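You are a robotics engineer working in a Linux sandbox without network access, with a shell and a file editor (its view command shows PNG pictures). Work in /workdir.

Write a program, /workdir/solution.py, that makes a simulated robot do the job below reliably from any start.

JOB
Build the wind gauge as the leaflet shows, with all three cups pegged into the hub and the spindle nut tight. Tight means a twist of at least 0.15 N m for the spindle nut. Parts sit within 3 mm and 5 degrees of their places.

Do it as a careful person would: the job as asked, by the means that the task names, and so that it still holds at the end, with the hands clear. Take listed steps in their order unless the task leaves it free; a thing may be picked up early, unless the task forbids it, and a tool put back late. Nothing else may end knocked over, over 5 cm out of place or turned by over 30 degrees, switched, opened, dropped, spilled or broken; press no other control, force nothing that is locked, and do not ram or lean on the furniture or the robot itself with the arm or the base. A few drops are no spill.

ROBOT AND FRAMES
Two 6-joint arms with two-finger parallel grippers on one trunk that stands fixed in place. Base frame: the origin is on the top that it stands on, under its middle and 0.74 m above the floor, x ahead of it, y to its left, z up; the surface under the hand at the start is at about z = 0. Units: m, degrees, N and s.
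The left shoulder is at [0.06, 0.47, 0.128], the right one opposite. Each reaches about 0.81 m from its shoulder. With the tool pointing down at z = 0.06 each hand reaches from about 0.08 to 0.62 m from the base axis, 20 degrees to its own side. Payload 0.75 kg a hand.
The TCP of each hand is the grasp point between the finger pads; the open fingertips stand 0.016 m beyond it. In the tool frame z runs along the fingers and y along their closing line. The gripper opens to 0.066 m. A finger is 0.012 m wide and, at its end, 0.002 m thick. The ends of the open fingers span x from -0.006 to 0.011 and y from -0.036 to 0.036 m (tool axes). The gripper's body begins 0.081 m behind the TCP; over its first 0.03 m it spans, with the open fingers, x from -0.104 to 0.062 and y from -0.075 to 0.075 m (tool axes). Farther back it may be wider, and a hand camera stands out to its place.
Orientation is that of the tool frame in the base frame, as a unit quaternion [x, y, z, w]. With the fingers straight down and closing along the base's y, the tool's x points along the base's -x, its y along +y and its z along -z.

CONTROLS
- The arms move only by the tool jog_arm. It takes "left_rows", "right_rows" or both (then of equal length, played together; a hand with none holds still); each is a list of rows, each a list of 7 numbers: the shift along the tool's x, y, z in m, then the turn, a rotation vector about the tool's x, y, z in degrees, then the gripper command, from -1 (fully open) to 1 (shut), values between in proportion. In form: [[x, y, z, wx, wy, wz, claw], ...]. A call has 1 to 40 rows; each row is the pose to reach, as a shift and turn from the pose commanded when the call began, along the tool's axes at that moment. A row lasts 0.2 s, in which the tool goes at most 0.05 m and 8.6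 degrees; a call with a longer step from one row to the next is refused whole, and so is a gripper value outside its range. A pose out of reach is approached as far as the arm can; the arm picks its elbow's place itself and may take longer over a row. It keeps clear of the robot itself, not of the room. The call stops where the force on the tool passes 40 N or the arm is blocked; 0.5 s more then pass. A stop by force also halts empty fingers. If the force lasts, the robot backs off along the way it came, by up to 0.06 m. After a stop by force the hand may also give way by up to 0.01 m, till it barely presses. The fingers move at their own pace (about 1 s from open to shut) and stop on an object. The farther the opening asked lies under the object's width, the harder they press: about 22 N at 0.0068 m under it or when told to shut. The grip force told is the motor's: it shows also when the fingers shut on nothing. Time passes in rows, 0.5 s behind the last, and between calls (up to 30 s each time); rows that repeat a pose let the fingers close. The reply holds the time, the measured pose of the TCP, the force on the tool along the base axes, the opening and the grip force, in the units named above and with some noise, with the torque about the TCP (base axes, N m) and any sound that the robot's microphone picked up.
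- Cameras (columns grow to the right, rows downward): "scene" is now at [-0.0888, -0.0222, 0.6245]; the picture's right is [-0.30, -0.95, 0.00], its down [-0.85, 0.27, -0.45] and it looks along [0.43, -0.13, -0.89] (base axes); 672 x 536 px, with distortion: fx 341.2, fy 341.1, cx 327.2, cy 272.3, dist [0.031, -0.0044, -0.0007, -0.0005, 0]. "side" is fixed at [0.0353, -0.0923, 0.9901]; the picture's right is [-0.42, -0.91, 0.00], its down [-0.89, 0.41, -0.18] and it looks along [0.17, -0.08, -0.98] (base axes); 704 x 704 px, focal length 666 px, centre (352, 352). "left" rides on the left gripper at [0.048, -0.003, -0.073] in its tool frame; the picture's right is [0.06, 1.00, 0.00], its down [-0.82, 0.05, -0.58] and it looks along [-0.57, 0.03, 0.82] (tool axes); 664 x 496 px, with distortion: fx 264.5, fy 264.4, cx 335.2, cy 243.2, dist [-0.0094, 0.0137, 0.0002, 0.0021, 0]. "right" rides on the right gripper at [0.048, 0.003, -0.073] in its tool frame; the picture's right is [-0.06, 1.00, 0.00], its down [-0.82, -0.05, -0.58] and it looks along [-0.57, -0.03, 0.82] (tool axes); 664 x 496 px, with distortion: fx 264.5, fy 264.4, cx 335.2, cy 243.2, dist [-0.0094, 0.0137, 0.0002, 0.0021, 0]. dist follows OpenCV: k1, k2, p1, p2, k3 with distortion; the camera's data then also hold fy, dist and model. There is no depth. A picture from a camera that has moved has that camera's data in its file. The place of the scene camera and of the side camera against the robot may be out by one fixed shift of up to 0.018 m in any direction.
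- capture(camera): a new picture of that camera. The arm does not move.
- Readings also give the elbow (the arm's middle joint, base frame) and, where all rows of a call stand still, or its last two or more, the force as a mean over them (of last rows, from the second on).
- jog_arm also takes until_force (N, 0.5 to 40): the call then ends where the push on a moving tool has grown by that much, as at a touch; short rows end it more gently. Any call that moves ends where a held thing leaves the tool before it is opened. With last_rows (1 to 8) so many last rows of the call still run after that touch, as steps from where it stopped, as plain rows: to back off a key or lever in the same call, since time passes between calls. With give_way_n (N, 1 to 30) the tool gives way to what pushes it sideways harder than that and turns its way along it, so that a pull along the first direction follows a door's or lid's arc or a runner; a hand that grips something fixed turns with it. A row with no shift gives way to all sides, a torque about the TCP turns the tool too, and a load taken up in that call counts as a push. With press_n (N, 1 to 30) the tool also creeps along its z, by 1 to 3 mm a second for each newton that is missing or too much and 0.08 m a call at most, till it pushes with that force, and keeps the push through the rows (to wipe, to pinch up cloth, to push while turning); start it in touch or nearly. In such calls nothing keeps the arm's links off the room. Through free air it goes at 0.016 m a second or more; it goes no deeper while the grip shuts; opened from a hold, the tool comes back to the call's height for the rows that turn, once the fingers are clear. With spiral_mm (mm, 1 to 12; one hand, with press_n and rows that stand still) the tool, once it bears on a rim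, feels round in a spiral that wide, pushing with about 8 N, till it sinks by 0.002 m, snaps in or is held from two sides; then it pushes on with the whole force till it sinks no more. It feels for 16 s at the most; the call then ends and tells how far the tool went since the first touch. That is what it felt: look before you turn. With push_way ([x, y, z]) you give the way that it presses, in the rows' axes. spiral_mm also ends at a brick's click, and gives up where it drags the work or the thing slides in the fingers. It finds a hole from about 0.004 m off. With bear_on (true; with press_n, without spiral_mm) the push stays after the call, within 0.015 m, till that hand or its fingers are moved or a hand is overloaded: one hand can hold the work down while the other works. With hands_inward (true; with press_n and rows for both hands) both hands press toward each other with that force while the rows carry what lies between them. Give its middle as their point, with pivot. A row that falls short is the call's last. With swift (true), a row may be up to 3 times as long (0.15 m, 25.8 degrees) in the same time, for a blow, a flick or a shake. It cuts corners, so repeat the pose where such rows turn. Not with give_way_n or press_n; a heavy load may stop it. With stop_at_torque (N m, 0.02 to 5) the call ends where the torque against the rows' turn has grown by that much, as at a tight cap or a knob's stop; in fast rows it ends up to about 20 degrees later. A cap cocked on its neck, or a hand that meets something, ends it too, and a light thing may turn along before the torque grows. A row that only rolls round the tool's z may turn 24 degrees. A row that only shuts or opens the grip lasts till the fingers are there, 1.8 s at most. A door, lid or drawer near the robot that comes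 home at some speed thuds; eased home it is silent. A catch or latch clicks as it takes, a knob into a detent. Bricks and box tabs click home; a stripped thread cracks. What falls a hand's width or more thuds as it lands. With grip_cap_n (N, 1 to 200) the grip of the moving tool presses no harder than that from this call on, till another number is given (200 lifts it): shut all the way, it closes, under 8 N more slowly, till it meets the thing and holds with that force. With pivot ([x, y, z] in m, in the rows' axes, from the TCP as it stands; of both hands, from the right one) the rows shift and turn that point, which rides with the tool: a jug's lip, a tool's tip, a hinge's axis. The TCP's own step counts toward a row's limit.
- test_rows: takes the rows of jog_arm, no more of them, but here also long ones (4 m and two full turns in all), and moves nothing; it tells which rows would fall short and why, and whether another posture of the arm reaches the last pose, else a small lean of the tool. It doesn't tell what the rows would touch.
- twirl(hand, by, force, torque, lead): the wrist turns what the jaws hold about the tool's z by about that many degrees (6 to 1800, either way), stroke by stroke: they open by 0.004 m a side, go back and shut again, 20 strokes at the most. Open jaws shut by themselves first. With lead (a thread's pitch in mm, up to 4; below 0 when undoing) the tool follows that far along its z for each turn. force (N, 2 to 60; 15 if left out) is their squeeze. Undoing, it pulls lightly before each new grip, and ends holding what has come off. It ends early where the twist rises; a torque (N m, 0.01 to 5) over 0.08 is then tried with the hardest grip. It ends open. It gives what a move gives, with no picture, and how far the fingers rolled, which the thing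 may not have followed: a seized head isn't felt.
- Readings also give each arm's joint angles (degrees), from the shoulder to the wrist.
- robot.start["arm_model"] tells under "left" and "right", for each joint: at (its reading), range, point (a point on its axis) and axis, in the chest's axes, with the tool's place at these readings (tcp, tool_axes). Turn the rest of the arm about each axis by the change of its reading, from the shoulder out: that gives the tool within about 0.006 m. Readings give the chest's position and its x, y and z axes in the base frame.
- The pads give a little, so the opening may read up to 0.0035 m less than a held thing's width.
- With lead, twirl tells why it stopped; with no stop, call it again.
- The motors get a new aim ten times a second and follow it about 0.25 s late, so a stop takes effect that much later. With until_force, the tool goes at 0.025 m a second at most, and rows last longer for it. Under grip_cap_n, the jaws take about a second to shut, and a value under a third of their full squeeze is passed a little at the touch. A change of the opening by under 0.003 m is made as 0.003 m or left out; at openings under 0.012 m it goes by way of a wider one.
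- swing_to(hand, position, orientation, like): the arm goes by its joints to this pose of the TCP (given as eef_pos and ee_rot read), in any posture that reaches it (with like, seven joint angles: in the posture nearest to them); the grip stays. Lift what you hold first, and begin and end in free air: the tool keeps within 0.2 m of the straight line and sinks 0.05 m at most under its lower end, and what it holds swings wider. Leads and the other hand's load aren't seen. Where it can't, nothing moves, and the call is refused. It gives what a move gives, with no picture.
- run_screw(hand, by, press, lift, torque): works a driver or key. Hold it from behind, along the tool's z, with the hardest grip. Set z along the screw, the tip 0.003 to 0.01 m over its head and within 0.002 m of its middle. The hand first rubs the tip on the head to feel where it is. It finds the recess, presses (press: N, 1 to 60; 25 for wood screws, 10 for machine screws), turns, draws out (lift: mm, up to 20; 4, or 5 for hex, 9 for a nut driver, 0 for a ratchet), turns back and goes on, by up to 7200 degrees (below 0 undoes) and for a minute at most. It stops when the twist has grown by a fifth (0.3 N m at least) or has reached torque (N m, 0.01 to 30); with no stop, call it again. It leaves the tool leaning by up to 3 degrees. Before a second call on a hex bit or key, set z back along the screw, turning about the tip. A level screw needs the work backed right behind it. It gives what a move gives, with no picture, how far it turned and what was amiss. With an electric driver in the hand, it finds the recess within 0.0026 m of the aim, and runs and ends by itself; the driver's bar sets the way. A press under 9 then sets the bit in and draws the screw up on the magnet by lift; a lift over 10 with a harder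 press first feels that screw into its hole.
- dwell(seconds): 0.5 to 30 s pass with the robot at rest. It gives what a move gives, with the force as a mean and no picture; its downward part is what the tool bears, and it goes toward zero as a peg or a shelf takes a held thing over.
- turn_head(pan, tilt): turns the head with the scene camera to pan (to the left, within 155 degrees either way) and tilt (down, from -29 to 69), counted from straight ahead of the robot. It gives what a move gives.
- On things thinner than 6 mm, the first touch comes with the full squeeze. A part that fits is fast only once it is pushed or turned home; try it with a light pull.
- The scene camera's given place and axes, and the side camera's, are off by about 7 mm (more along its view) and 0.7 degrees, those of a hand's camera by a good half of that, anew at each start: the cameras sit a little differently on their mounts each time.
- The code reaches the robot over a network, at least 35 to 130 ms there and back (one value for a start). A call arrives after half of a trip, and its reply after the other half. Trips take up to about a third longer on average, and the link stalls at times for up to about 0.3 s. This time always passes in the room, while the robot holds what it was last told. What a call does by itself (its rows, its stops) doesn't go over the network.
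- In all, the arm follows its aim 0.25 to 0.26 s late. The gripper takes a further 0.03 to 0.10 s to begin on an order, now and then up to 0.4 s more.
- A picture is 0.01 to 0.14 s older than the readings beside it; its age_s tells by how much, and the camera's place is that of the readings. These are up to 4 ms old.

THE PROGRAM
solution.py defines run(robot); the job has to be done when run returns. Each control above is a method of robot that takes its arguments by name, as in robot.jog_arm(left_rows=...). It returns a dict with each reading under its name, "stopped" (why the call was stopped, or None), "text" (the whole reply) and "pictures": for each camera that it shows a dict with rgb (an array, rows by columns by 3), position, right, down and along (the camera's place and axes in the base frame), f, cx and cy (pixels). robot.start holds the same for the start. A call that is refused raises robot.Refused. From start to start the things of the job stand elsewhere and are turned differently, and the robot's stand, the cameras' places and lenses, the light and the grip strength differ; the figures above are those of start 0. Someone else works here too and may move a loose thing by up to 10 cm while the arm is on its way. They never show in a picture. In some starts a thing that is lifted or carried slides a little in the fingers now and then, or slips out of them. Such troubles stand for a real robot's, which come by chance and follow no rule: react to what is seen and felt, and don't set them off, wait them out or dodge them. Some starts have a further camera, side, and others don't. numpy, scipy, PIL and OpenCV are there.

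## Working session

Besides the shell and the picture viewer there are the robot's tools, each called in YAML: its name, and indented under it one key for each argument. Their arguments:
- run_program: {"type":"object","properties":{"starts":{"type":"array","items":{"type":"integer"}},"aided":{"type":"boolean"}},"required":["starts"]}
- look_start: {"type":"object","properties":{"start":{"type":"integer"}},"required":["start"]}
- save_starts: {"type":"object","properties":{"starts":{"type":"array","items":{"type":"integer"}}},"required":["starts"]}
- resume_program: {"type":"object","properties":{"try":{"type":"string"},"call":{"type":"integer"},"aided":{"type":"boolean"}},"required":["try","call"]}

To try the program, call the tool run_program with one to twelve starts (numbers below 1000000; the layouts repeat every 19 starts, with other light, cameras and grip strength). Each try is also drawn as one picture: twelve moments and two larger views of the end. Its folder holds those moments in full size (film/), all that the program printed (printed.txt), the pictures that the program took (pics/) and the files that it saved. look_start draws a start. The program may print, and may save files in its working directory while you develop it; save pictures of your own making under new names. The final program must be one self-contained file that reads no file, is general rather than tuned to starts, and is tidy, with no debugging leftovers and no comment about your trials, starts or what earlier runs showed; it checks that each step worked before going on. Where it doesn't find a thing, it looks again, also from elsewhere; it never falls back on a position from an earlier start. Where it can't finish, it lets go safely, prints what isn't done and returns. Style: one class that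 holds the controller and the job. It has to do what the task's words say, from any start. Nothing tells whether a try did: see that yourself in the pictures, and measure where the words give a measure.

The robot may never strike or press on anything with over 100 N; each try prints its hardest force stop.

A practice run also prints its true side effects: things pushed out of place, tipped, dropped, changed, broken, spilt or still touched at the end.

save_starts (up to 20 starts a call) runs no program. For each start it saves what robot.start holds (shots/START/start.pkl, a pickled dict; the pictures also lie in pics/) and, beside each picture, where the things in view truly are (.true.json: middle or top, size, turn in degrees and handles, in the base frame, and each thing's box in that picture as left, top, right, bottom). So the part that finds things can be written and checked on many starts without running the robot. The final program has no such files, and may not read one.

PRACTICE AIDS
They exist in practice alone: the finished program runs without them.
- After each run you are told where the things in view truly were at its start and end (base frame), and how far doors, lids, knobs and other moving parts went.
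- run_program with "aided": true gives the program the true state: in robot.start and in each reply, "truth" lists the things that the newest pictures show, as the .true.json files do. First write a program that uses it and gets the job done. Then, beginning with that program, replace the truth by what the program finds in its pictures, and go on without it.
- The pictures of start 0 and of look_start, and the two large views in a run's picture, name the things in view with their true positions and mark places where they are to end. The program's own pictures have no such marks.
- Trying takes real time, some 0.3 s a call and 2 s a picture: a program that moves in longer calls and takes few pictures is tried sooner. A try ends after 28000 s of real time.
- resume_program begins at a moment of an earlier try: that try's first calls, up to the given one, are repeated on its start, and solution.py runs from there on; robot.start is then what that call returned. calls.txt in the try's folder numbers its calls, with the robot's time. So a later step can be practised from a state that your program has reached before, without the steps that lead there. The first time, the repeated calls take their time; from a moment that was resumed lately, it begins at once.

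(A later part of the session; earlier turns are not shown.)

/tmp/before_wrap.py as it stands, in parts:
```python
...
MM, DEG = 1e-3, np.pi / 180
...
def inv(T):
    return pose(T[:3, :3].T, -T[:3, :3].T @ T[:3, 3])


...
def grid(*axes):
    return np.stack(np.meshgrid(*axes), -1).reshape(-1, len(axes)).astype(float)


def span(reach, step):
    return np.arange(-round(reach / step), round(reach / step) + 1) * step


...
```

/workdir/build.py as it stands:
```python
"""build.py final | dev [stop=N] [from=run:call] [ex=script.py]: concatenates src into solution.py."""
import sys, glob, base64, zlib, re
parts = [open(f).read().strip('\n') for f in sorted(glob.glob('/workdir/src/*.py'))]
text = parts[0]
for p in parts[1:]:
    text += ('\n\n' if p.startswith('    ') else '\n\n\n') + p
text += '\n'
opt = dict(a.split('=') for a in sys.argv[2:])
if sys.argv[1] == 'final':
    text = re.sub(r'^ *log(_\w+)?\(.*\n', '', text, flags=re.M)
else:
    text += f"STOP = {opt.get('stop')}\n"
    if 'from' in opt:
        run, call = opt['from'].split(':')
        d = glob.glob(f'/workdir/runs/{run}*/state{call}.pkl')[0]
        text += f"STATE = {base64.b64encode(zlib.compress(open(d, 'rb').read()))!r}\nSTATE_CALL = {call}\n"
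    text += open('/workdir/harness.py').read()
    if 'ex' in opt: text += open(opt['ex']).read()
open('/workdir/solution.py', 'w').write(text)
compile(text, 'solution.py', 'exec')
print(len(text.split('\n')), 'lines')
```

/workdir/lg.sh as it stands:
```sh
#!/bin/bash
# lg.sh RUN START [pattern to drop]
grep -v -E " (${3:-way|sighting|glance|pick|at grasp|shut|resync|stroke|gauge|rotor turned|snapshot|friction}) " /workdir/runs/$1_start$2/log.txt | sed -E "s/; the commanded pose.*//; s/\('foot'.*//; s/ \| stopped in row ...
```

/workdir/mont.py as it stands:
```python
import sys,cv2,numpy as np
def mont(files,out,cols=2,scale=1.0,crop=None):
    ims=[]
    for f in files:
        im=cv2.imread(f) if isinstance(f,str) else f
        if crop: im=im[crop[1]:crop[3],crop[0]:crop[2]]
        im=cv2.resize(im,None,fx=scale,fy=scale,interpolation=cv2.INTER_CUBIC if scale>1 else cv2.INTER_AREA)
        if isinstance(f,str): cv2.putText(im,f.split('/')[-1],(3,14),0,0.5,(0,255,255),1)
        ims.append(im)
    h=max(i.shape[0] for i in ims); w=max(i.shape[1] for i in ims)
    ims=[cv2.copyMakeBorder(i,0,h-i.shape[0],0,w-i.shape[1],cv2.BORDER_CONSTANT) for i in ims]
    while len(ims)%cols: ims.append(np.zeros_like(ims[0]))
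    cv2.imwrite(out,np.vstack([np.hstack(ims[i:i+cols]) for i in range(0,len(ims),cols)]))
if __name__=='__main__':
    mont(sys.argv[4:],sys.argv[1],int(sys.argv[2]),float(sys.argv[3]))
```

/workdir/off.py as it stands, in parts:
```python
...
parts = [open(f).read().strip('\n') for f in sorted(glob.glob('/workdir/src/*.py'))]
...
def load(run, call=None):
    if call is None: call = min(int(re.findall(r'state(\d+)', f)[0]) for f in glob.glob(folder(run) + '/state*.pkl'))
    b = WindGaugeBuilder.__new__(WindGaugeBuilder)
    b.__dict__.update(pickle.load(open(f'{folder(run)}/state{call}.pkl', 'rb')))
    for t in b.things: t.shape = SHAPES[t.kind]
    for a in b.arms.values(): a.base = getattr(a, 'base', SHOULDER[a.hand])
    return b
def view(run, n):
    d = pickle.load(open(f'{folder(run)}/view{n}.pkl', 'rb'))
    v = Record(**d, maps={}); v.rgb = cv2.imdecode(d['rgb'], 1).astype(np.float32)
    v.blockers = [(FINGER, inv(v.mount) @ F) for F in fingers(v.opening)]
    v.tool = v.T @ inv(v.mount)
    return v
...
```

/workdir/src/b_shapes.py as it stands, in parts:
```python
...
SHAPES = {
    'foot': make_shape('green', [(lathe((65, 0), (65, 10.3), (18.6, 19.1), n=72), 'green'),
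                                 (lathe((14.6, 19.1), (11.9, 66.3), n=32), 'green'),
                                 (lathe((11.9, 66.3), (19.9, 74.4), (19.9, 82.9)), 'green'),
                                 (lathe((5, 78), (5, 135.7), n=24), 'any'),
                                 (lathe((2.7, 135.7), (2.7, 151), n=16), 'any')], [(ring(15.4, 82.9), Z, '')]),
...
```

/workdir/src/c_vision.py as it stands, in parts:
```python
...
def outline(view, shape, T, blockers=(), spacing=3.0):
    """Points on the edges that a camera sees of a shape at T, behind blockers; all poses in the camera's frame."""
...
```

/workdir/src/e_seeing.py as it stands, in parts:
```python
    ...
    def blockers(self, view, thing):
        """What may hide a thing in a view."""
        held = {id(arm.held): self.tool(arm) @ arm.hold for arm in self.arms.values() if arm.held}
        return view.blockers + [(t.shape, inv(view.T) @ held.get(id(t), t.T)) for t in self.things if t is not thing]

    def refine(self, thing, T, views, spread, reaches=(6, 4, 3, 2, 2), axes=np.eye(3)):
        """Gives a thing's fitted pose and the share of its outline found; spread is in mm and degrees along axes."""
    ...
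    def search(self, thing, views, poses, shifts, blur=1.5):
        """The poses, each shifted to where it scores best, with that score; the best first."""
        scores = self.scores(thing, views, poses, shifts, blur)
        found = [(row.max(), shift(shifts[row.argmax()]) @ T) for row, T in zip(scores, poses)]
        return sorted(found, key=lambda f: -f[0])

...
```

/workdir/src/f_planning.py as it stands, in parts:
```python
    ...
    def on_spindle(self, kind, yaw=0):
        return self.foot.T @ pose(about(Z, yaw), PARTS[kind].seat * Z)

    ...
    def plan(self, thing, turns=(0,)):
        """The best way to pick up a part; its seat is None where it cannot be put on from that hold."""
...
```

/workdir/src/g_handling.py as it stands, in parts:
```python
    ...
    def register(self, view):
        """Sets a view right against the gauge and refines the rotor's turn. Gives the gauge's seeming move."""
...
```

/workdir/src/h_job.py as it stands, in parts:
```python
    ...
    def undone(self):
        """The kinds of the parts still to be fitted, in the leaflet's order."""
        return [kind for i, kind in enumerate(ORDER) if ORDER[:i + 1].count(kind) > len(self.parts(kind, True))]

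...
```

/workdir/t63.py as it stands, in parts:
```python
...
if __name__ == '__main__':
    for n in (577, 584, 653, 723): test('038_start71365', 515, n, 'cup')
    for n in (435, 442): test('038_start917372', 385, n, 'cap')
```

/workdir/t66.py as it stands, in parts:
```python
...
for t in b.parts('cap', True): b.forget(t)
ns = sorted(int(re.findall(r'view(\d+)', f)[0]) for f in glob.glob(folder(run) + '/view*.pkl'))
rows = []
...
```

```bash
cd /workdir && (python3 t65.py 038 > /tmp/b.txt & python3 - <<'E' | sed 's/np.float64//g' | sed -E 's/([0-9]\.[0-9]{2})[0-9]+/\1/g'
import time, random, glob, collections
from off import *
for st in (96, 137, 183, 946, 996):
    b = load('038_start71365', st)
    for thing in b.parts(b.undone()[0], False):
        p = b.plan(thing, span(150, 15))
        print(st, thing.kind, p and (p.arm.hand, p.cost, p.total))
used = {int(d.split('start')[1]) for d in glob.glob('/workdir/runs/*_start*')}
print(sorted(collections.Counter(int(d.split('start')[1]) % 19 for d in glob.glob('/workdir/runs/03[158]_start*')).items()))
E
wait); cat /tmp/b.txt; python3 build.py dev
```

```text
96 bearing ('right', (2.32), (4.74))
137 hub ('right', (4.05e-09), (4.05e-09))
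183 cup ('right', (4.20), (5.48))
183 cup ('left', (0.98), (3.40))
183 cup ('left', (11.65), (12.98))
946 cap ('right', (4.18e-07), (0.58))
996 nut ('right', (1.17), (1.20))
[(0, 2), (1, 2), (2, 2), (3, 3), (4, 2), (5, 2), (6, 2), (7, 2), (8, 2), (9, 1), (10, 1), (11, 2), (12, 2), (13, 1), (14, 2), (15, 2), (16, 3), (17, 1), (18, 2)]
MISS 038_start450535 257 cup 0.91
MISS 038_start834894 450 cap 0.76
absent cap 12 [ 8. 11. 15. 19. 19.] cpu 1.0
absent cup 35 [ 0.  0.  3.  8. 25.] cpu 1.5
absent hub 12 [2. 2. 6. 6. 8.] cpu 3.7
absent nut 12 [3. 3. 5. 7. 9.] cpu 0.6
present bearing 12 [76. 78. 86. 92. 93.] cpu 0.1
present cap 12 [76. 77. 85. 92. 96.] cpu 0.8
present cup 35 [67. 79. 88. 93. 96.] cpu 0.9
present hub 12 [74. 81. 88. 91. 95.] cpu 2.9
present nut 12 [88. 91. 95. 97. 97.] cpu 0.1
1778 lines
```

run_program:
  starts: [190001,380001,570009,228010,608013,760017,836000,95002,133005,475007,323012,703014]

```text
start 190001: the program ran to its end; ended at 1042 s after 599 calls; force stops 0; side effects: none; picture: runs/039_start190001/film.png
truly, at the start (base frame, m): ball bearing middle [0.351, -0.15, 0.007], turned 91.0 degrees; rotor hub middle [0.314, -0.285, 0.024], turned -88.0 degrees; wind cup middle [0.124, -0.034, 0.009], turned -36.0 degrees; wind cup middle [0.339, 0.184, 0.033], turned -90.0 degrees; wind cup middle [0.458, 0.234, 0.024], turned 33.0 degrees; rain cap middle [0.206, -0.296, 0.014], turned 141.0 degrees; spindle nut middle [0.199, -0.16, 0.007], turned -16.0 degrees; wind gauge foot middle [0.337, -0.05, 0.076], turned -90.0 degrees; wind gauge cup board middle [0.337, 0.19, 0.015], turned -90.0 degrees; wind gauge hub board middle [0.319, -0.295, 0.012], turned -88.0 degrees; wind gauge leaflet middle [0.602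, -0.05, 0.133], turned -90.0 degrees
truly, at the end (base frame, m): ball bearing middle [0.337, -0.05, 0.087], turned 8.0 degrees; rotor hub middle [0.367, 0.057, 0.016], turned -49.0 degrees; wind cup middle [0.4, 0.002, 0.025], turned -51.0 degrees; wind cup middle [0.384, 0.363, 0.009], turned -117.0 degrees; wind cup middle [0.303, 0.054, 0.025], turned -169.0 degrees; rain cap middle [0.206, -0.296, 0.014], turned 141.0 degrees; spindle nut middle [0.199, -0.16, 0.007], turned -16.0 degrees; wind gauge hub board middle [0.319, -0.295, 0.012], turned -88.0 degrees; wind gauge cup board middle [0.34, 0.185, 0.015], turned -91.0 degrees
Setback: the cup had to be put down for a better hold
Setback: the fingers did not get hold
Setback: the fingers did not get hold
Setback: the fingers did not get hold
Setback: the fingers did not get hold
Setback: the gauge is not where it was
Setback: the gauge is not where it was
Setback: the gauge is not where it was
Not done: fitting the cup, fitting the cup, fitting the cup, fitting the cap, fitting the nut, tightening the nut

start 380001: the program ran to its end; ended at 1181 s after 632 calls; force stops 0; side effects: none; picture: runs/039_start380001/film.png
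truly, at the start (base frame, m): ball bearing middle [0.351, -0.15, 0.007], turned 91.0 degrees; rotor hub middle [0.314, -0.285, 0.024], turned -88.0 degrees; wind cup middle [0.124, -0.034, 0.009], turned -36.0 degrees; wind cup middle [0.339, 0.184, 0.033], turned -90.0 degrees; wind cup middle [0.458, 0.234, 0.024], turned 33.0 degrees; rain cap middle [0.206, -0.296, 0.014], turned 141.0 degrees; spindle nut middle [0.199, -0.16, 0.007], turned -16.0 degrees; wind gauge cup board middle [0.337, 0.19, 0.015], turned -90.0 degrees; wind gauge foot middle [0.337, -0.05, 0.076], turned -90.0 degrees; wind gauge hub board middle [0.319, -0.295, 0.012], turned -88.0 degrees; wind gauge leaflet middle [0.602, -0.05, 0.133], turned -90.0 degrees
truly, at the end (base frame, m): ball bearing middle [0.337, -0.05, 0.087], turned 32.0 degrees; rotor hub middle [0.337, -0.05, 0.11], turned 30.0 degrees; wind cup middle [0.328, -0.114, 0.119], turned -90.0 degrees; wind cup middle [0.287, -0.011, 0.119], turned 150.0 degrees; wind cup middle [0.397, -0.026, 0.119], turned 30.0 degrees; rain cap middle [0.337, -0.05, 0.131], turned 20.0 degrees; spindle nut middle [0.337, -0.05, 0.145], turned -136.0 degrees; wind gauge hub board middle [0.319, -0.295, 0.012], turned -88.0 degrees; wind gauge cup board middle [0.337, 0.189, 0.015], turned -90.0 degrees
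Setback: the cup had to be put down for a better hold
The wind gauge is built and its nut is tight.

start 570009: the program ran to its end; ended at 1958 s after 1021 calls; force stops 0; side effects: none; picture: runs/039_start570009/film.png
truly, at the start (base frame, m): ball bearing middle [0.361, -0.202, 0.007], turned 94.0 degrees; rotor hub middle [0.332, -0.33, 0.024], turned -90.0 degrees; wind cup middle [0.152, -0.182, 0.009], turned 16.0 degrees; wind cup middle [0.339, 0.134, 0.033], turned -90.0 degrees; wind cup middle [0.422, 0.031, 0.009], turned 170.0 degrees; rain cap middle [0.243, -0.266, 0.014], turned 29.0 degrees; spindle nut middle [0.464, -0.137, 0.007], turned 113.0 degrees; wind gauge foot middle [0.337, -0.1, 0.076], turned -90.0 degrees; wind gauge cup board middle [0.337, 0.14, 0.015], turned -90.0 degrees; wind gauge hub board middle [0.337, -0.34, 0.012], turned -90.0 degrees; wind gauge leaflet middle [0.607, -0.097, 0.133], turned -88.0 degrees
truly, at the end (base frame, m): ball bearing middle [0.337, -0.099, 0.087], turned 114.0 degrees; rotor hub middle [0.337, -0.099, 0.11], turned -132.0 degrees; wind cup middle [0.287, -0.14, 0.119], turned -132.0 degrees; wind cup middle [0.397, -0.121, 0.119], turned -12.0 degrees; wind cup middle [0.326, -0.036, 0.119], turned 108.0 degrees; rain cap middle [0.337, -0.099, 0.131], turned -180.0 degrees; spindle nut middle [0.337, -0.1, 0.145], turned -172.0 degrees; wind gauge hub board middle [0.337, -0.34, 0.012], turned -90.0 degrees; wind gauge cup board middle [0.335, 0.14, 0.015], turned -90.0 degrees; wind gauge foot middle [0.337, -0.1, 0.076], turned -90.0 degrees
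Setback: the nut is no longer where it was
Setback: no hand can get at the nut
Setback: it found no way there; nothing moved
Setback: no hand can get at the nut
Setback: no hand can get at the nut
Setback: no hand can get at the nut
Setback: no hand can get at the nut
The wind gauge is built and its nut is tight.

start 228010: the program ran to its end; ended at 1104 s after 627 calls; force stops 0; side effects: none; picture: runs/039_start228010/film.png
truly, at the start (base frame, m): ball bearing middle [0.415, -0.193, 0.007], turned 143.0 degrees; rotor hub middle [0.332, -0.28, 0.024], turned -90.0 degrees; wind cup middle [0.517, 0.208, 0.011], turned 69.0 degrees; wind cup middle [0.339, 0.184, 0.033], turned -90.0 degrees; wind cup middle [0.153, -0.02, 0.009], turned -70.0 degrees; rain cap middle [0.351, -0.42, 0.006], turned 81.0 degrees; spindle nut middle [0.232, -0.128, 0.007], turned -67.0 degrees; wind gauge foot middle [0.337, -0.05, 0.076], turned -90.0 degrees; wind gauge cup board middle [0.337, 0.19, 0.015], turned -90.0 degrees; wind gauge hub board middle [0.337, -0.29, 0.012], turned -90.0 degrees; wind gauge leaflet middle [0.609, -0.071, 0.133], turned -91.0 degrees
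truly, at the end (base frame, m): ball bearing middle [0.337, -0.05, 0.087], turned 61.0 degrees; rotor hub middle [0.337, -0.05, 0.11], turned 176.0 degrees; wind cup middle [0.381, -0.002, 0.119], turned 56.0 degrees; wind cup middle [0.357, -0.111, 0.119], turned -64.0 degrees; wind cup middle [0.274, -0.036, 0.119], turned 176.0 degrees; rain cap middle [0.337, -0.05, 0.131], turned 133.0 degrees; spindle nut middle [0.337, -0.05, 0.145], turned 97.0 degrees; wind gauge hub board middle [0.337, -0.29, 0.012], turned -90.0 degrees; wind gauge cup board middle [0.337, 0.191, 0.015], turned -90.0 degrees
The wind gauge is built and its nut is tight.

start 608013: the program ran to its end; ended at 1120 s after 629 calls; force stops 0; side effects: none; picture: runs/039_start608013/film.png
truly, at the start (base frame, m): ball bearing middle [0.32, -0.165, 0.007], turned -135.0 degrees; rotor hub middle [0.329, -0.283, 0.024], turned -92.0 degrees; wind cup middle [0.185, 0.07, 0.009], turned 38.0 degrees; wind cup middle [0.331, 0.171, 0.033], turned -94.0 degrees; wind cup middle [0.413, 0.091, 0.012], turned -137.0 degrees; rain cap middle [0.212, -0.038, 0.006], turned 91.0 degrees; spindle nut middle [0.478, -0.315, 0.015], turned -77.0 degrees; wind gauge foot middle [0.337, -0.05, 0.076], turned -90.0 degrees; wind gauge cup board middle [0.33, 0.177, 0.015], turned -94.0 degrees; wind gauge hub board middle [0.334, -0.293, 0.012], turned -92.0 degrees; wind gauge leaflet middle [0.608, -0.043, 0.133], turned -89.0 degrees
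truly, at the end (base frame, m): ball bearing middle [0.337, -0.05, 0.087], turned -75.0 degrees; rotor hub middle [0.337, -0.05, 0.11], turned -168.0 degrees; wind cup middle [0.272, -0.054, 0.118], turned -168.0 degrees; wind cup middle [0.373, -0.103, 0.119], turned -48.0 degrees; wind cup middle [0.365, 0.008, 0.119], turned 72.0 degrees; rain cap middle [0.337, -0.05, 0.131], turned 91.0 degrees; spindle nut middle [0.337, -0.05, 0.145], turned 7.0 degrees; wind gauge hub board middle [0.334, -0.293, 0.012], turned -92.0 degrees; wind gauge cup board middle [0.331, 0.176, 0.015], turned -94.0 degrees
The wind gauge is built and its nut is tight.

start 760017: the program ran to its end; ended at 1108 s after 661 calls; force stops 0; side effects: none; picture: runs/039_start760017/film.png
truly, at the start (base frame, m): ball bearing middle [0.445, -0.099, 0.007], turned 68.0 degrees; rotor hub middle [0.314, -0.293, 0.024], turned -87.0 degrees; wind cup middle [0.312, 0.05, 0.009], turned -22.0 degrees; wind cup middle [0.339, 0.184, 0.033], turned -90.0 degrees; wind cup middle [0.151, 0.04, 0.009], turned -161.0 degrees; rain cap middle [0.182, -0.08, 0.006], turned 96.0 degrees; spindle nut middle [0.216, -0.314, 0.015], turned -128.0 degrees; wind gauge foot middle [0.337, -0.05, 0.076], turned -90.0 degrees; wind gauge hub board middle [0.32, -0.302, 0.012], turned -87.0 degrees; wind gauge cup board middle [0.337, 0.19, 0.015], turned -90.0 degrees; wind gauge leaflet middle [0.61, -0.038, 0.133], turned -90.0 degrees
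truly, at the end (base frame, m): ball bearing middle [0.337, -0.051, 0.087], turned 71.0 degrees; rotor hub middle [0.337, -0.05, 0.11], turned 161.0 degrees; wind cup middle [0.339, -0.115, 0.119], turned -79.0 degrees; wind cup middle [0.28, -0.02, 0.119], turned 161.0 degrees; wind cup middle [0.392, -0.016, 0.119], turned 41.0 degrees; rain cap middle [0.337, -0.051, 0.131], turned 7.0 degrees; spindle nut middle [0.337, -0.051, 0.145], turned 140.0 degrees; wind gauge hub board middle [0.32, -0.302, 0.012], turned -87.0 degrees; wind gauge cup board middle [0.338, 0.189, 0.015], turned -90.0 degrees
The wind gauge is built and its nut is tight.

start 836000: the program ran to its end; ended at 1240 s after 685 calls; force stops 0; side effects: none; picture: runs/039_start836000/film.png
truly, at the start (base frame, m): ball bearing middle [0.23, -0.413, 0.007], turned 104.0 degrees; rotor hub middle [0.312, -0.266, 0.024], turned -89.0 degrees; wind cup middle [0.129, -0.029, 0.009], turned -35.0 degrees; wind cup middle [0.318, 0.162, 0.033], turned -91.0 degrees; wind cup middle [0.231, 0.132, 0.017], turned -99.0 degrees; rain cap middle [0.309, -0.184, 0.012], turned 102.0 degrees; spindle nut middle [0.162, -0.112, 0.007], turned -138.0 degrees; wind gauge foot middle [0.337, -0.05, 0.076], turned -90.0 degrees; wind gauge cup board middle [0.316, 0.168, 0.015], turned -91.0 degrees; wind gauge hub board middle [0.317, -0.276, 0.012], turned -89.0 degrees; wind gauge leaflet middle [0.603, -0.064, 0.133], turned -91.0 degrees
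truly, at the end (base frame, m): ball bearing middle [0.337, -0.05, 0.087], turned -105.0 degrees; rotor hub middle [0.337, -0.05, 0.11], turned -28.0 degrees; wind cup middle [0.278, -0.076, 0.119], turned -148.0 degrees; wind cup middle [0.344, 0.014, 0.119], turned 92.0 degrees; wind cup middle [0.389, -0.088, 0.119], turned -28.0 degrees; rain cap middle [0.337, -0.051, 0.131], turned 117.0 degrees; spindle nut middle [0.337, -0.05, 0.145], turned -119.0 degrees; wind gauge hub board middle [0.317, -0.276, 0.012], turned -89.0 degrees; wind gauge cup board middle [0.316, 0.168, 0.015], turned -91.0 degrees
Setback: the cap is no longer where it was
Setback: the cup had to be put down for a better hold
The wind gauge is built and its nut is tight.

start 95002: the program ran to its end; ended at 984 s after 568 calls; force stops 0; side effects: none; picture: runs/039_start95002/film.png
truly, at the start (base frame, m): ball bearing middle [0.225, -0.191, 0.007], turned 125.0 degrees; rotor hub middle [0.325, -0.373, 0.024], turned -94.0 degrees; wind cup middle [0.214, -0.031, 0.009], turned 17.0 degrees; wind cup middle [0.34, 0.066, 0.033], turned -92.0 degrees; wind cup middle [0.292, 0.24, 0.009], turned -179.0 degrees; rain cap middle [0.45, -0.428, 0.014], turned 167.0 degrees; spindle nut middle [0.307, -0.568, 0.007], turned -64.0 degrees; wind gauge hub board middle [0.329, -0.383, 0.012], turned -94.0 degrees; wind gauge foot middle [0.337, -0.15, 0.076], turned -90.0 degrees; wind gauge leaflet middle [0.602, -0.15, 0.133], turned -90.0 degrees
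truly, at the end (base frame, m): ball bearing middle [0.337, -0.15, 0.087], turned 75.0 degrees; rotor hub middle [0.337, -0.15, 0.11], turned 71.0 degrees; wind cup middle [0.273, -0.153, 0.119], turned -169.0 degrees; wind cup middle [0.372, -0.205, 0.119], turned -49.0 degrees; wind cup middle [0.367, -0.093, 0.118], turned 71.0 degrees; rain cap middle [0.337, -0.15, 0.131], turned 76.0 degrees; spindle nut middle [0.337, -0.15, 0.145], turned -6.0 degrees; wind gauge hub board middle [0.329, -0.383, 0.012], turned -94.0 degrees; wind gauge foot middle [0.337, -0.15, 0.076], turned -90.0 degrees; wind gauge cup board middle [0.338, 0.073, 0.015], turned -92.0 degrees
The wind gauge is built and its nut is tight.

start 133005: the program ran to its end; ended at 1163 s after 626 calls; force stops 1, the hardest at 40 N; side effects: none; picture: runs/039_start133005/film.png
truly, at the start (base frame, m): ball bearing middle [0.29, -0.168, 0.007], turned -16.0 degrees; rotor hub middle [0.282, -0.28, 0.024], turned -90.0 degrees; wind cup middle [0.199, 0.295, 0.01], turned 177.0 degrees; wind cup middle [0.278, 0.184, 0.033], turned -96.0 degrees; wind cup middle [0.133, 0.148, 0.015], turned -53.0 degrees; rain cap middle [0.401, 0.02, 0.006], turned 5.0 degrees; spindle nut middle [0.066, -0.112, 0.007], turned 179.0 degrees; wind gauge foot middle [0.287, -0.05, 0.076], turned -90.0 degrees; wind gauge cup board middle [0.277, 0.19, 0.015], turned -96.0 degrees; wind gauge leaflet middle [0.56, -0.046, 0.133], turned -89.0 degrees; wind gauge hub board middle [0.287, -0.29, 0.012], turned -90.0 degrees
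truly, at the end (base frame, m): ball bearing middle [0.287, -0.05, 0.087], turned 28.0 degrees; rotor hub middle [0.287, -0.05, 0.11], turned 156.0 degrees; wind cup middle [0.344, -0.02, 0.119], turned 36.0 degrees; wind cup middle [0.232, -0.016, 0.118], turned 156.0 degrees; wind cup middle [0.284, -0.115, 0.118], turned -84.0 degrees; rain cap middle [0.287, -0.051, 0.131], turned 64.0 degrees; spindle nut middle [0.287, -0.05, 0.145], turned 156.0 degrees; wind gauge hub board middle [0.287, -0.29, 0.012], turned -90.0 degrees; wind gauge cup board middle [0.276, 0.19, 0.015], turned -95.0 degrees
The wind gauge is built and its nut is tight.

start 475007: the program ran to its end; ended at 1066 s after 606 calls; force stops 0; side effects: none; picture: runs/039_start475007/film.png
truly, at the start (base frame, m): ball bearing middle [0.388, -0.368, 0.015], turned -90.0 degrees; rotor hub middle [0.326, -0.368, 0.024], turned -91.0 degrees; wind cup middle [0.248, -0.105, 0.009], turned 82.0 degrees; wind cup middle [0.339, 0.084, 0.033], turned -90.0 degrees; wind cup middle [0.148, 0.121, 0.009], turned -79.0 degrees; rain cap middle [0.269, -0.53, 0.006], turned 161.0 degrees; spindle nut middle [0.192, -0.318, 0.015], turned -153.0 degrees; wind gauge hub board middle [0.33, -0.379, 0.012], turned -91.0 degrees; wind gauge foot middle [0.337, -0.15, 0.076], turned -90.0 degrees; wind gauge leaflet middle [0.604, -0.154, 0.133], turned -91.0 degrees
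truly, at the end (base frame, m): ball bearing middle [0.337, -0.15, 0.087], turned 45.0 degrees; rotor hub middle [0.337, -0.15, 0.11], turned -18.0 degrees; wind cup middle [0.283, -0.185, 0.119], turned -138.0 degrees; wind cup middle [0.395, -0.179, 0.119], turned -18.0 degrees; wind cup middle [0.333, -0.086, 0.119], turned 102.0 degrees; rain cap middle [0.336, -0.15, 0.131], turned -141.0 degrees; spindle nut middle [0.337, -0.15, 0.145], turned 18.0 degrees; wind gauge hub board middle [0.33, -0.379, 0.012], turned -91.0 degrees; wind gauge foot middle [0.337, -0.15, 0.076], turned -90.0 degrees; wind gauge cup board middle [0.339, 0.09, 0.015], turned -90.0 degrees
Setback: the bearing slipped out of the fingers
The wind gauge is built and its nut is tight.

start 323012: the program ran to its end; ended at 1358 s after 777 calls; force stops 0; side effects: none; picture: runs/039_start323012/film.png
truly, at the start (base frame, m): ball bearing middle [0.328, -0.434, 0.007], turned 178.0 degrees; rotor hub middle [0.332, -0.28, 0.024], turned -90.0 degrees; wind cup middle [0.136, 0.142, 0.009], turned -62.0 degrees; wind cup middle [0.316, 0.174, 0.033], turned -88.0 degrees; wind cup middle [0.433, 0.272, 0.012], turned 41.0 degrees; rain cap middle [0.196, -0.057, 0.006], turned 168.0 degrees; spindle nut middle [0.446, -0.122, 0.007], turned -103.0 degrees; wind gauge foot middle [0.337, -0.05, 0.076], turned -90.0 degrees; wind gauge cup board middle [0.314, 0.18, 0.015], turned -88.0 degrees; wind gauge hub board middle [0.337, -0.29, 0.012], turned -90.0 degrees; wind gauge leaflet middle [0.611, -0.029, 0.133], turned -89.0 degrees
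truly, at the end (base frame, m): ball bearing middle [0.337, -0.05, 0.087], turned -141.0 degrees; rotor hub middle [0.336, -0.05, 0.11], turned 42.0 degrees; wind cup middle [0.34, -0.115, 0.118], turned -78.0 degrees; wind cup middle [0.279, -0.021, 0.118], turned 162.0 degrees; wind cup middle [0.391, -0.015, 0.119], turned 42.0 degrees; rain cap middle [0.337, -0.05, 0.131], turned 113.0 degrees; spindle nut middle [0.337, -0.05, 0.145], turned -6.0 degrees; wind gauge hub board middle [0.337, -0.29, 0.012], turned -90.0 degrees; wind gauge cup board middle [0.314, 0.18, 0.015], turned -88.0 degrees
Setback: it found no way there; nothing moved
Setback: it found no way there; nothing moved
Setback: it found no way there; nothing moved
Setback: it found no way there; nothing moved
Setback: the cup had to be put down for a better hold
The wind gauge is built and its nut is tight.

start 703014: the program ran to its end; ended at 1415 s after 799 calls; force stops 0; side effects: none; picture: runs/039_start703014/film.png
truly, at the start (base frame, m): ball bearing middle [0.346, -0.152, 0.007], turned 53.0 degrees; rotor hub middle [0.315, -0.29, 0.024], turned -82.0 degrees; wind cup middle [0.157, 0.152, 0.012], turned -118.0 degrees; wind cup middle [0.328, 0.169, 0.033], turned -91.0 degrees; wind cup middle [0.372, 0.072, 0.009], turned -178.0 degrees; rain cap middle [0.257, -0.217, 0.012], turned 109.0 degrees; spindle nut middle [0.302, -0.39, 0.011], turned -136.0 degrees; wind gauge hub board middle [0.322, -0.299, 0.012], turned -82.0 degrees; wind gauge foot middle [0.337, -0.05, 0.076], turned -90.0 degrees; wind gauge cup board middle [0.326, 0.175, 0.015], turned -90.0 degrees; wind gauge leaflet middle [0.607, -0.043, 0.133], turned -88.0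 degrees
truly, at the end (base frame, m): ball bearing middle [0.337, -0.05, 0.087], turned 53.0 degrees; rotor hub middle [0.337, -0.05, 0.11], turned 31.0 degrees; wind cup middle [0.397, -0.025, 0.118], turned 31.0 degrees; wind cup middle [0.286, -0.011, 0.118], turned 151.0 degrees; wind cup middle [0.329, -0.114, 0.118], turned -89.0 degrees; rain cap middle [0.337, -0.05, 0.131], turned 166.0 degrees; spindle nut middle [0.337, -0.05, 0.145], turned -137.0 degrees; wind gauge hub board middle [0.322, -0.299, 0.012], turned -82.0 degrees; wind gauge cup board middle [0.326, 0.172, 0.015], turned -90.0 degrees
Setback: the hub slipped out of the fingers
Setback: the cup slipped out of the fingers
Setback: the nut does not sit right
Setback: the nut slipped out of the fingers
Setback: there is no clear way for the right arm
The wind gauge is built and its nut is tight.
```

```bash
cd /workdir; W=190 ./lg.sh 039 190001 "way|sighting|glance|stroke|snapshot|friction|cup seen" | awk '$1>=225' | head -120
```

```text
232 over [281.  -72.9 137.8]
239 lowered cup -0.42
240 load cup at [270.3 -60.2 117.9] tilt 1 share 0.76 [ 1.   0.2 -1.6 -0.2  1.1  0. ]
241 opened [-2.9  0.1  0.3]
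242 left [-1.1  0.9 -1.1 -0.4 -0.2  0.1]
250 rotor turned 0 0.78
250 gauge  share 0.90 [-0.2 -1.7 -0.4] [-0.1  0.  -1.1]
250 gauge  share 0.80 [-0.4 -2.6 -1.2] [-0.2 -0.2 -0.3]
250 confirm cup at [266.8 -59.  116.3] tilt 4 share 0.91 0.67 [ 1.1 -0.1  0.4  1.4 -4.2 -0.4]
250 plan cup left 11.00 14.96 [-29.3  24.3  78.6  -4.7  79.4 -60.3] [-0.1 -1.  -0. ]
255 pick cup at [454.2 230.5  21.2] tilt 89 share 0.84 [ 0.2 -0.3  0.4 -0.4 -0.1  0.1]
258 pick cup at [454.4 230.2  21.7] tilt 88 share 0.91 [ 0.2 -0.4  0.3 -0.9 -0.3  0.2]
264 at grasp [1.1 1.1 0.9 0.2 0.1 0.1]
265 shut 6.90
267 load cup at [453.8 230.8  49.8] tilt 88 share 0.92 [ 0.7 -0.  -0.3  0.6  0.1 -0.2]
272 load cup at [327.9   2.  175.4] tilt 1 share 0.86 [-0.1  0.2  0.8  0.9 -0.3  0.2]
272 rotor turned 6 0.10
272 gauge  share 0.78 [-1.   2.4 -1.4] [ 0.4  0.1 -2.5]
279 over [334.8   9.4 140.1]
282 blocked 14.53 11.30
283 TEXT jog_arm the left tool went since the first touch: [-0.006, 0.0014, -0.0027]
283 felt [-6.2  0.3 -4.  -2.5 -2.3  1.5]
284 eased [-6.   0.2 -3.  -2.5 -2.6  1.4] [-1.10 -0.30 -1.60]
284 lowered cup -3.03
285 load cup at [350.7   8.5 116.9] tilt 4 share 0.83 [-0.2 -0.8  4.   0.4 -4.  -1. ]
286 opened [ 1.1 -0.4  0.1]
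287 left [ 1.6  0.8  1.6 -0.4 -0.1 -0.2]
295 rotor turned 0 1.31
295 gauge  share 0.88 [-1.1  2.1 -0.9] [0.  0.1 2.8]
295 gauge  share 0.83 [-1.6  1.4 -1.4] [-0.1 -0.   0.3]
295 confirm cup at [350.3   8.7 117.8] tilt 5 share 0.91 0.62 [-0.6 -1.3  1.7 -5.1 -1.9  0.9]
301 gauge  share 0.88 [-0.4 -0.4 -0.4] [-0.2  0.1  1.3]
309 shut 19.20
319 rotor turned 0 1.03
319 gauge  share 0.89 [ 1.5 -0.9 -0.1] [-0.  -0.1  0.3]
319 gauge  share 0.91 [-0.9  0.1 -0.9] [-0.2  0.   0.1]
319 plan cup left 2.36 2.96 [-54.3  28.1  77.9  14.6  93.8  34.8] [-0.4  0.  -0.9]
322 pick cup at [337.6 176.8  27.7] tilt 1 share 0.82 [ 4.5 -3.1  0.2  0.1 -0.  -2.5]
326 pick cup at [337.5 175.3  28. ] tilt 1 share 0.84 [-0.1 -1.4  0.3  0.1  0.2 -0.1]
329 at grasp [-0.3  0.2  0.1 -0.   0.1  0.2]
330 shut 6.90
332 load cup at [337.4 176.1  62.4] tilt 1 share 0.89 [ 2.8 -0.  -3.  -0.3  0.  -0.4]
335 load cup at [371.7  -1.3 191.9] tilt 2 share 0.81 [ 1.1 -0.1 -0.7  0.1  1.7  0.2]
335 rotor turned 0 1.09
335 gauge  share 0.80 [-0.7  1.2 -0.2] [-0.2  0.1  0.2]
346 over [338.7  -1.2 147. ]
348 blocked 17.65 14.30
349 TEXT jog_arm the left tool went since the first touch: [0.0, 0.0008, -0.0136]
349 felt [ 1.2 -0.4  0.  -0.6 -0.7 -0.2]
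350 eased [ 0.9 -0.3  0.1 -0.6 -0.6 -0.3] [-2.50 3.60 -1.60]
351 lowered cup -1.04
352 load cup at [350.4   8.9 115. ] tilt 16 share 0.80 [ 8.  -0.1 -7.9 -0.5 16.3 -0.6]
354 TEXT jog_arm heard: thud
355 load cup at [360.8 355.4 109.7] tilt 44 share 0.83 [-5.4  0.2  5.8  0.2 -9.2  0.2]
361 opened [-0.3  0.1  0.6]
362 left [-1.4 -0.3 -1.7  0.1  0.  -0.1]
369 inspect cup at [335.3 345.9   7.4] tilt 90 share 0.89 0.74
369 SETBACK the cup had to be put down for a better hold
376 rotor turned 24 0.04
376 gauge  share 0.62 [ 0.3  0.9 -0.2] [0.2 0.2 0.2]
376 gauge  share 0.60 [-0.3 -0.2 -0.2] [ 0.2 -0.1  0.5]
376 askew 0.05 0.06
376 confirm cup at [390.1 -80.4 117.6] tilt 0 share 0.05 0.05 [ 0.2 -1.8 -1.8 -0.2  0.1 -0.4]
376 askew 0.05 0.06
376 confirm cup at [390.1 -80.4 117.6] tilt 0 share 0.05 0.05 [ 0.2 -1.8 -1.8 -0.2  0.1 -0.4]
376 askew 0.05 0.06
376 confirm cup at [390.1 -80.4 117.6] tilt 0 share 0.05 0.05 [ 0.2 -1.8 -1.8 -0.2  0.1 -0.4]
385 inspect cup at [297.   52.1  24. ] tilt 3 share 0.89 0.69
393 inspect cup at [393.3  -1.5  23.1] tilt 1 share 0.93 0.67
400 gauge  share 0.55 [-0.7 -0.4 -0.1] [-0.2 -0.  -0.4]
407 shut 9.50
408 SETBACK the fingers did not get hold
416 rotor turned 57 0.05
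416 gauge  share 0.56 [ 1.4 -0.9 -0.1] [-0.1  0.1 -1.1]
416 gauge  share 0.57 [-1.1 -0.5 -0.6] [-0.   0.1 -0.4]
420 gauge  share 0.56 [-0.2  0.5 -0.2] [-0.1 -0.  -1.2]
428 shut 9.50
429 SETBACK the fingers did not get hold
437 rotor turned 27 0.04
437 gauge  share 0.59 [ 0.6 -0.5  0.1] [-0.1 -0.  -0.8]
437 gauge  share 0.56 [-1.4  0.6 -0.8] [-0.2  0.1  0.6]
443 gauge  share 0.54 [-0.4  0.2 -0.1] [0.  0.2 1.3]
451 shut 9.60
452 SETBACK the fingers did not get hold
460 rotor turned -6 0.01
460 gauge  share 0.55 [-5.2 -4.  -1.7] [-0.  -0.1  0.1]
460 gauge  share 0.57 [ 0.5 -0.9  2. ] [ 0.1 -0.  -0.4]
465 gauge  share 0.54 [-2.3 -1.2 -0.3] [-0.1  0.1  0.5]
473 shut 9.70
474 SETBACK the fingers did not get hold
482 rotor turned -57 0.02
482 gauge  share 0.59 [-1.9 -1.2 -0.3] [-0.2  0.2  0.7]
482 gauge  share 0.58 [-0.4  0.   2.2] [-0.2 -0.  -0.2]
482 plan cup left 3.20 7.31 [-37.   -6.6 125.2  10.6  60.6 -87.5] [-0.1 -1.  -0. ]
486 pick cup at [335.6 345.7   7.4] tilt 90 share 0.89 [ 0.2  0.  -0.3  0.2 -0.3 -0.3]
490 pick cup at [335.8 345.4   7.6] tilt 90 share 0.76 [ 0.2 -0.3  0.2 -0.  -0.   0.1]
495 at grasp [ 0.3  0.3 -0.3  0.2  0.2 -0.3]
496 shut 6.90
498 load cup at [334.  346.4  36.7] tilt 90 share 0.87 [ 0.2  0.1 -0.5  0.1  0.2  0.1]
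502 load cup at [383.9 -26.8 176.4] tilt 0 share 0.86 [-0.2  0.1  0.5 -0.  -0.3  0.2]
502 rotor turned 0 0.05
502 gauge  share 0.36 [ 0.4  0.1 -0.1] [ 0.3 -0.1 -0.1]
502 SETBACK the gauge is not where it was
505 load cup at [380.2 356.6  70.1] tilt 89 share 0.91 [ 0.  -0.1 -0.1  0.2  0.  -0.1]
509 opened [ 1.2 -0.2  1. ]
510 left [-1.6  1.9 -2.3  0.2  0.3  0.2]
517 inspect cup at [380.5 357.1   6.9] tilt 89 share 0.91 0.74
523 rotor turned 0 0.00
523 gauge  share 0.53 [-0.5 -0.6  0.1] [0.  0.  0.3]
523 gauge  share 0.61 [0.2 0.1 0. ] [0.1 0.1 0.3]
523 plan cup left 1.89 5.33 [-16.6  -8.7 127.6  -3.7  51.8  15.9] [-0.1 -1.  -0. ]
526 pick cup at [380.7 356.4   7. ] tilt 90 share 0.87 [-0.  -0.8  0.3  0.3  0.   0.4]
531 pick cup at [380.6 356.6   7.4] tilt 90 share 0.84 [-0.1  0.2  0.5  0.1 -0.  -0.2]
534 at grasp [ 0.5  0.5  0.6  0.1 -0.   0. ]
535 shut 6.90
537 load cup at [381.5 356.5  36.1] tilt 90 share 0.94 [-0.4  0.2 -0.1  0.1 -0.1  0.2]
541 load cup at [383.2 -25.8 176.5] tilt 0 share 0.90 [-0.  -0.1  0.2 -0.1 -0.1 -0.2]
541 rotor turned 0 0.06
541 gauge  share 0.37 [ 0.8  0.5 -0.4] [ 0.2 -0.3  0.3]
541 SETBACK the gauge is not where it was
```

View /workdir/runs/039_start190001/film.png

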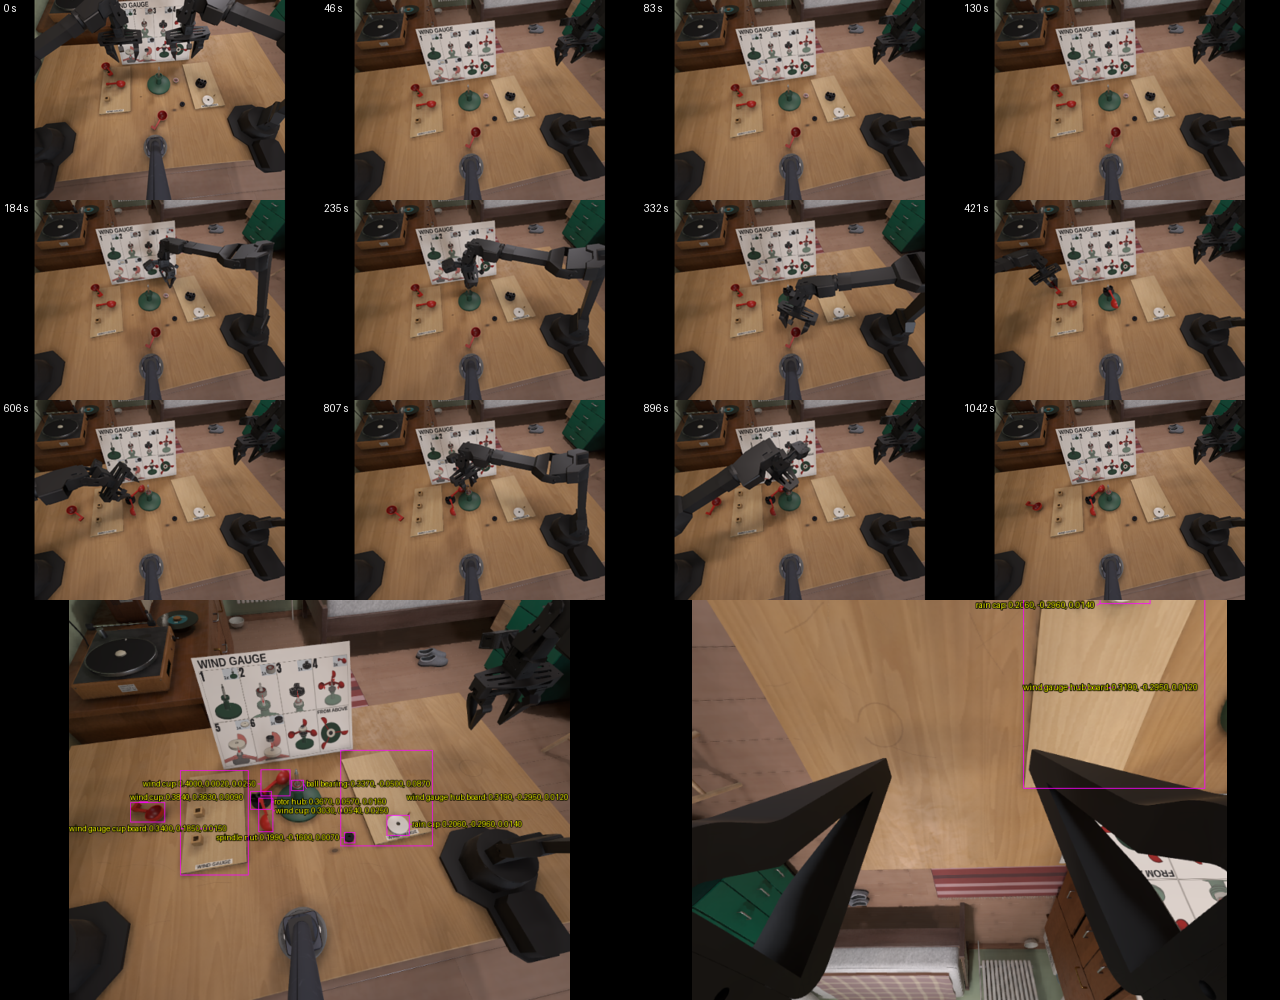

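```bash
cd /workdir && python3 mont.py v/a.jpg 2 0.6 runs/039_start190001/o0335_load0.jpg runs/039_start190001/o0352_load0.jpg runs/039_start190001/o0355_load0.jpg runs/039_start190001/o0376_confirm0.jpg; sed -n '345,356p' runs/039_start190001/calls.txt | cut -c1-200
```

```text
345 558.0 s jog_arm
346 559.0 s jog_arm
347 560.1 s jog_arm
348 561.2 s jog_arm
349 566.2 s jog_arm
350 567.0 s swing_to
351 567.9 s jog_arm
352 568.0 s capture
353 571.5 s jog_arm
354 575.3 s jog_arm
355 575.3 s capture
356 577.4 s jog_arm
```

View /workdir/v/a.jpg

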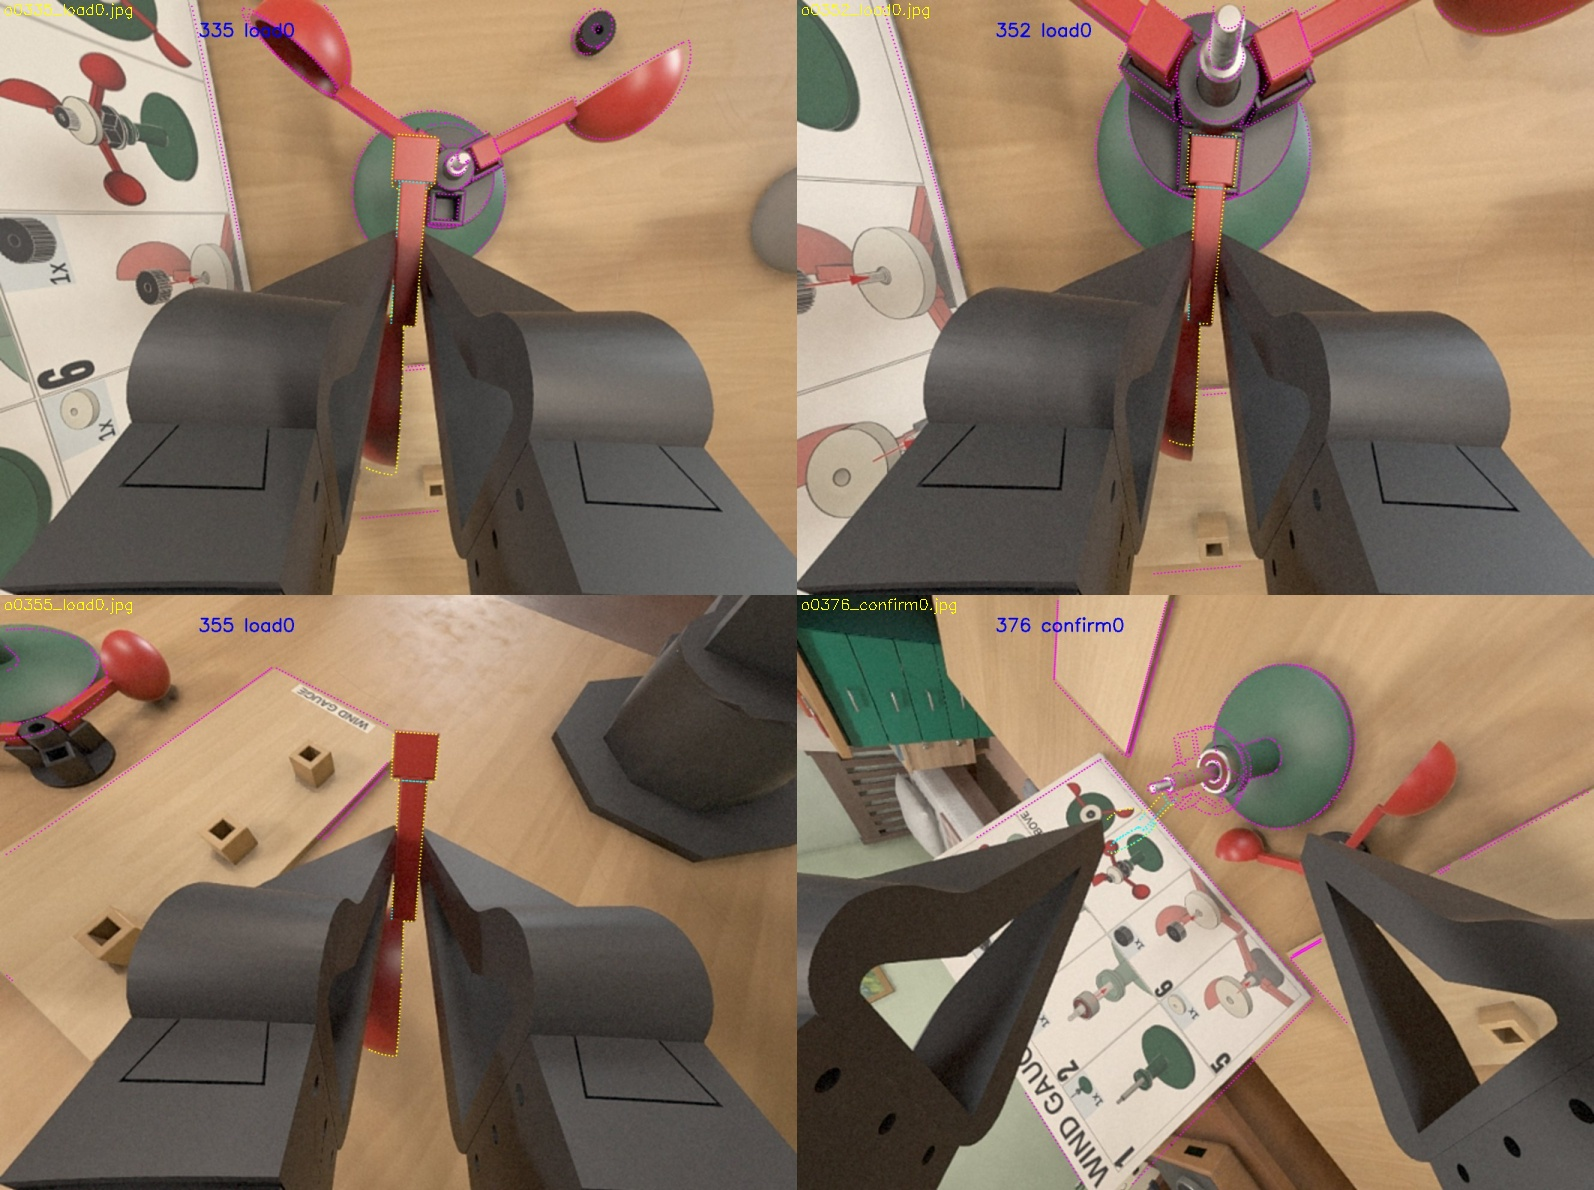

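```bash
cd /workdir && cat > t67.py <<'E'
from off import *
import off, sys, time, collections
off.VERBOSE = False
res = collections.defaultdict(list)
def measure(b, t, views):
    shown = np.mean([outline(v, t.shape, inv(v.T) @ t.T, b.blockers(v, t)).shown for v in views])
    score = b.search(t, views, [t.T], grid(*[span(6, 2)] * 3) * MM)[0][0]
    share = b.refine(t, t.T, views, (1, 1, 2, 3, 3, 5), (4, 3, 2, 2))[1]
    return shown, score / max(shown, 0.01), share
for d in sorted(sum([glob.glob(f'/workdir/runs/{r}_start*') for r in sys.argv[1:]], [])):
    run = d.split('/')[-1]
    ns = sorted(int(re.findall(r'view(\d+)', f)[0]) for f in glob.glob(d + '/view*.pkl'))
    for st in sorted(int(re.findall(r'state(\d+)', f)[0]) for f in glob.glob(d + '/state*.pkl'))[1:]:
        b = load(run, st)
        if b.tight: continue
        views = [view(run, k) for k in [k for k in ns if k <= st][-2:]]
        try:
            for v in views: b.register(v)
        except Setback: continue
        n = 7 - len(b.undone())
        if n >= 2: res[f'hub present {n}'].append(measure(b, b.parts('hub', True)[0], views))
        else:
            for yaw in (0, 40, 80): res['hub absent'].append(measure(b, Record(kind='hub', shape=SHAPES['hub'], T=b.on_spindle('hub', yaw)), views))
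for k, r in sorted(res.items()):
    r = np.array(r); print(k, len(r), *[(100 * np.percentile(r[:, i], [0, 10, 50, 100])).round() for i in range(3)])
E
(python3 t67.py 035 > /tmp/a.txt &  python3 t67.py 038 039 > /tmp/b.txt; wait); cat /tmp/a.txt /tmp/b.txt
```

```text
hub absent 36 [92. 92. 94. 95.] [4. 5. 6. 8.] [0. 0. 0. 7.]
hub present 2 12 [92. 92. 93. 94.] [64. 66. 68. 72.] [78. 81. 86. 92.]
hub present 3 12 [74. 74. 77. 82.] [53. 57. 67. 73.] [75. 76. 86. 94.]
hub present 4 12 [66. 69. 70. 77.] [56. 57. 65. 68.] [66. 70. 83. 92.]
hub present 5 12 [62. 62. 64. 67.] [53. 57. 60. 67.] [60. 66. 76. 89.]
hub present 6 11 [28. 30. 35. 37.] [56. 64. 65. 68.] [51. 61. 67. 77.]
hub present 7 12 [29. 30. 34. 37.] [61. 63. 66. 69.] [61. 62. 74. 79.]
hub absent 72 [91. 92. 93. 95.] [3. 4. 5. 9.] [0. 0. 0. 5.]
hub present 2 24 [91. 93. 93. 95.] [63. 64. 70. 74.] [74. 81. 88. 95.]
hub present 3 24 [74. 75. 80. 83.] [60. 61. 67. 73.] [74. 77. 86. 93.]
hub present 4 23 [66. 68. 75. 79.] [55. 58. 65. 69.] [73. 75. 83. 91.]
hub present 5 23 [61. 62. 64. 68.] [55. 58. 62. 69.] [65. 68. 76. 88.]
hub present 6 23 [31. 32. 35. 40.] [56. 60. 66. 72.] [47. 67. 70. 85.]
hub present 7 23 [29. 29. 33. 37.] [52. 62. 66. 71.] [44. 62. 72. 84.]
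```

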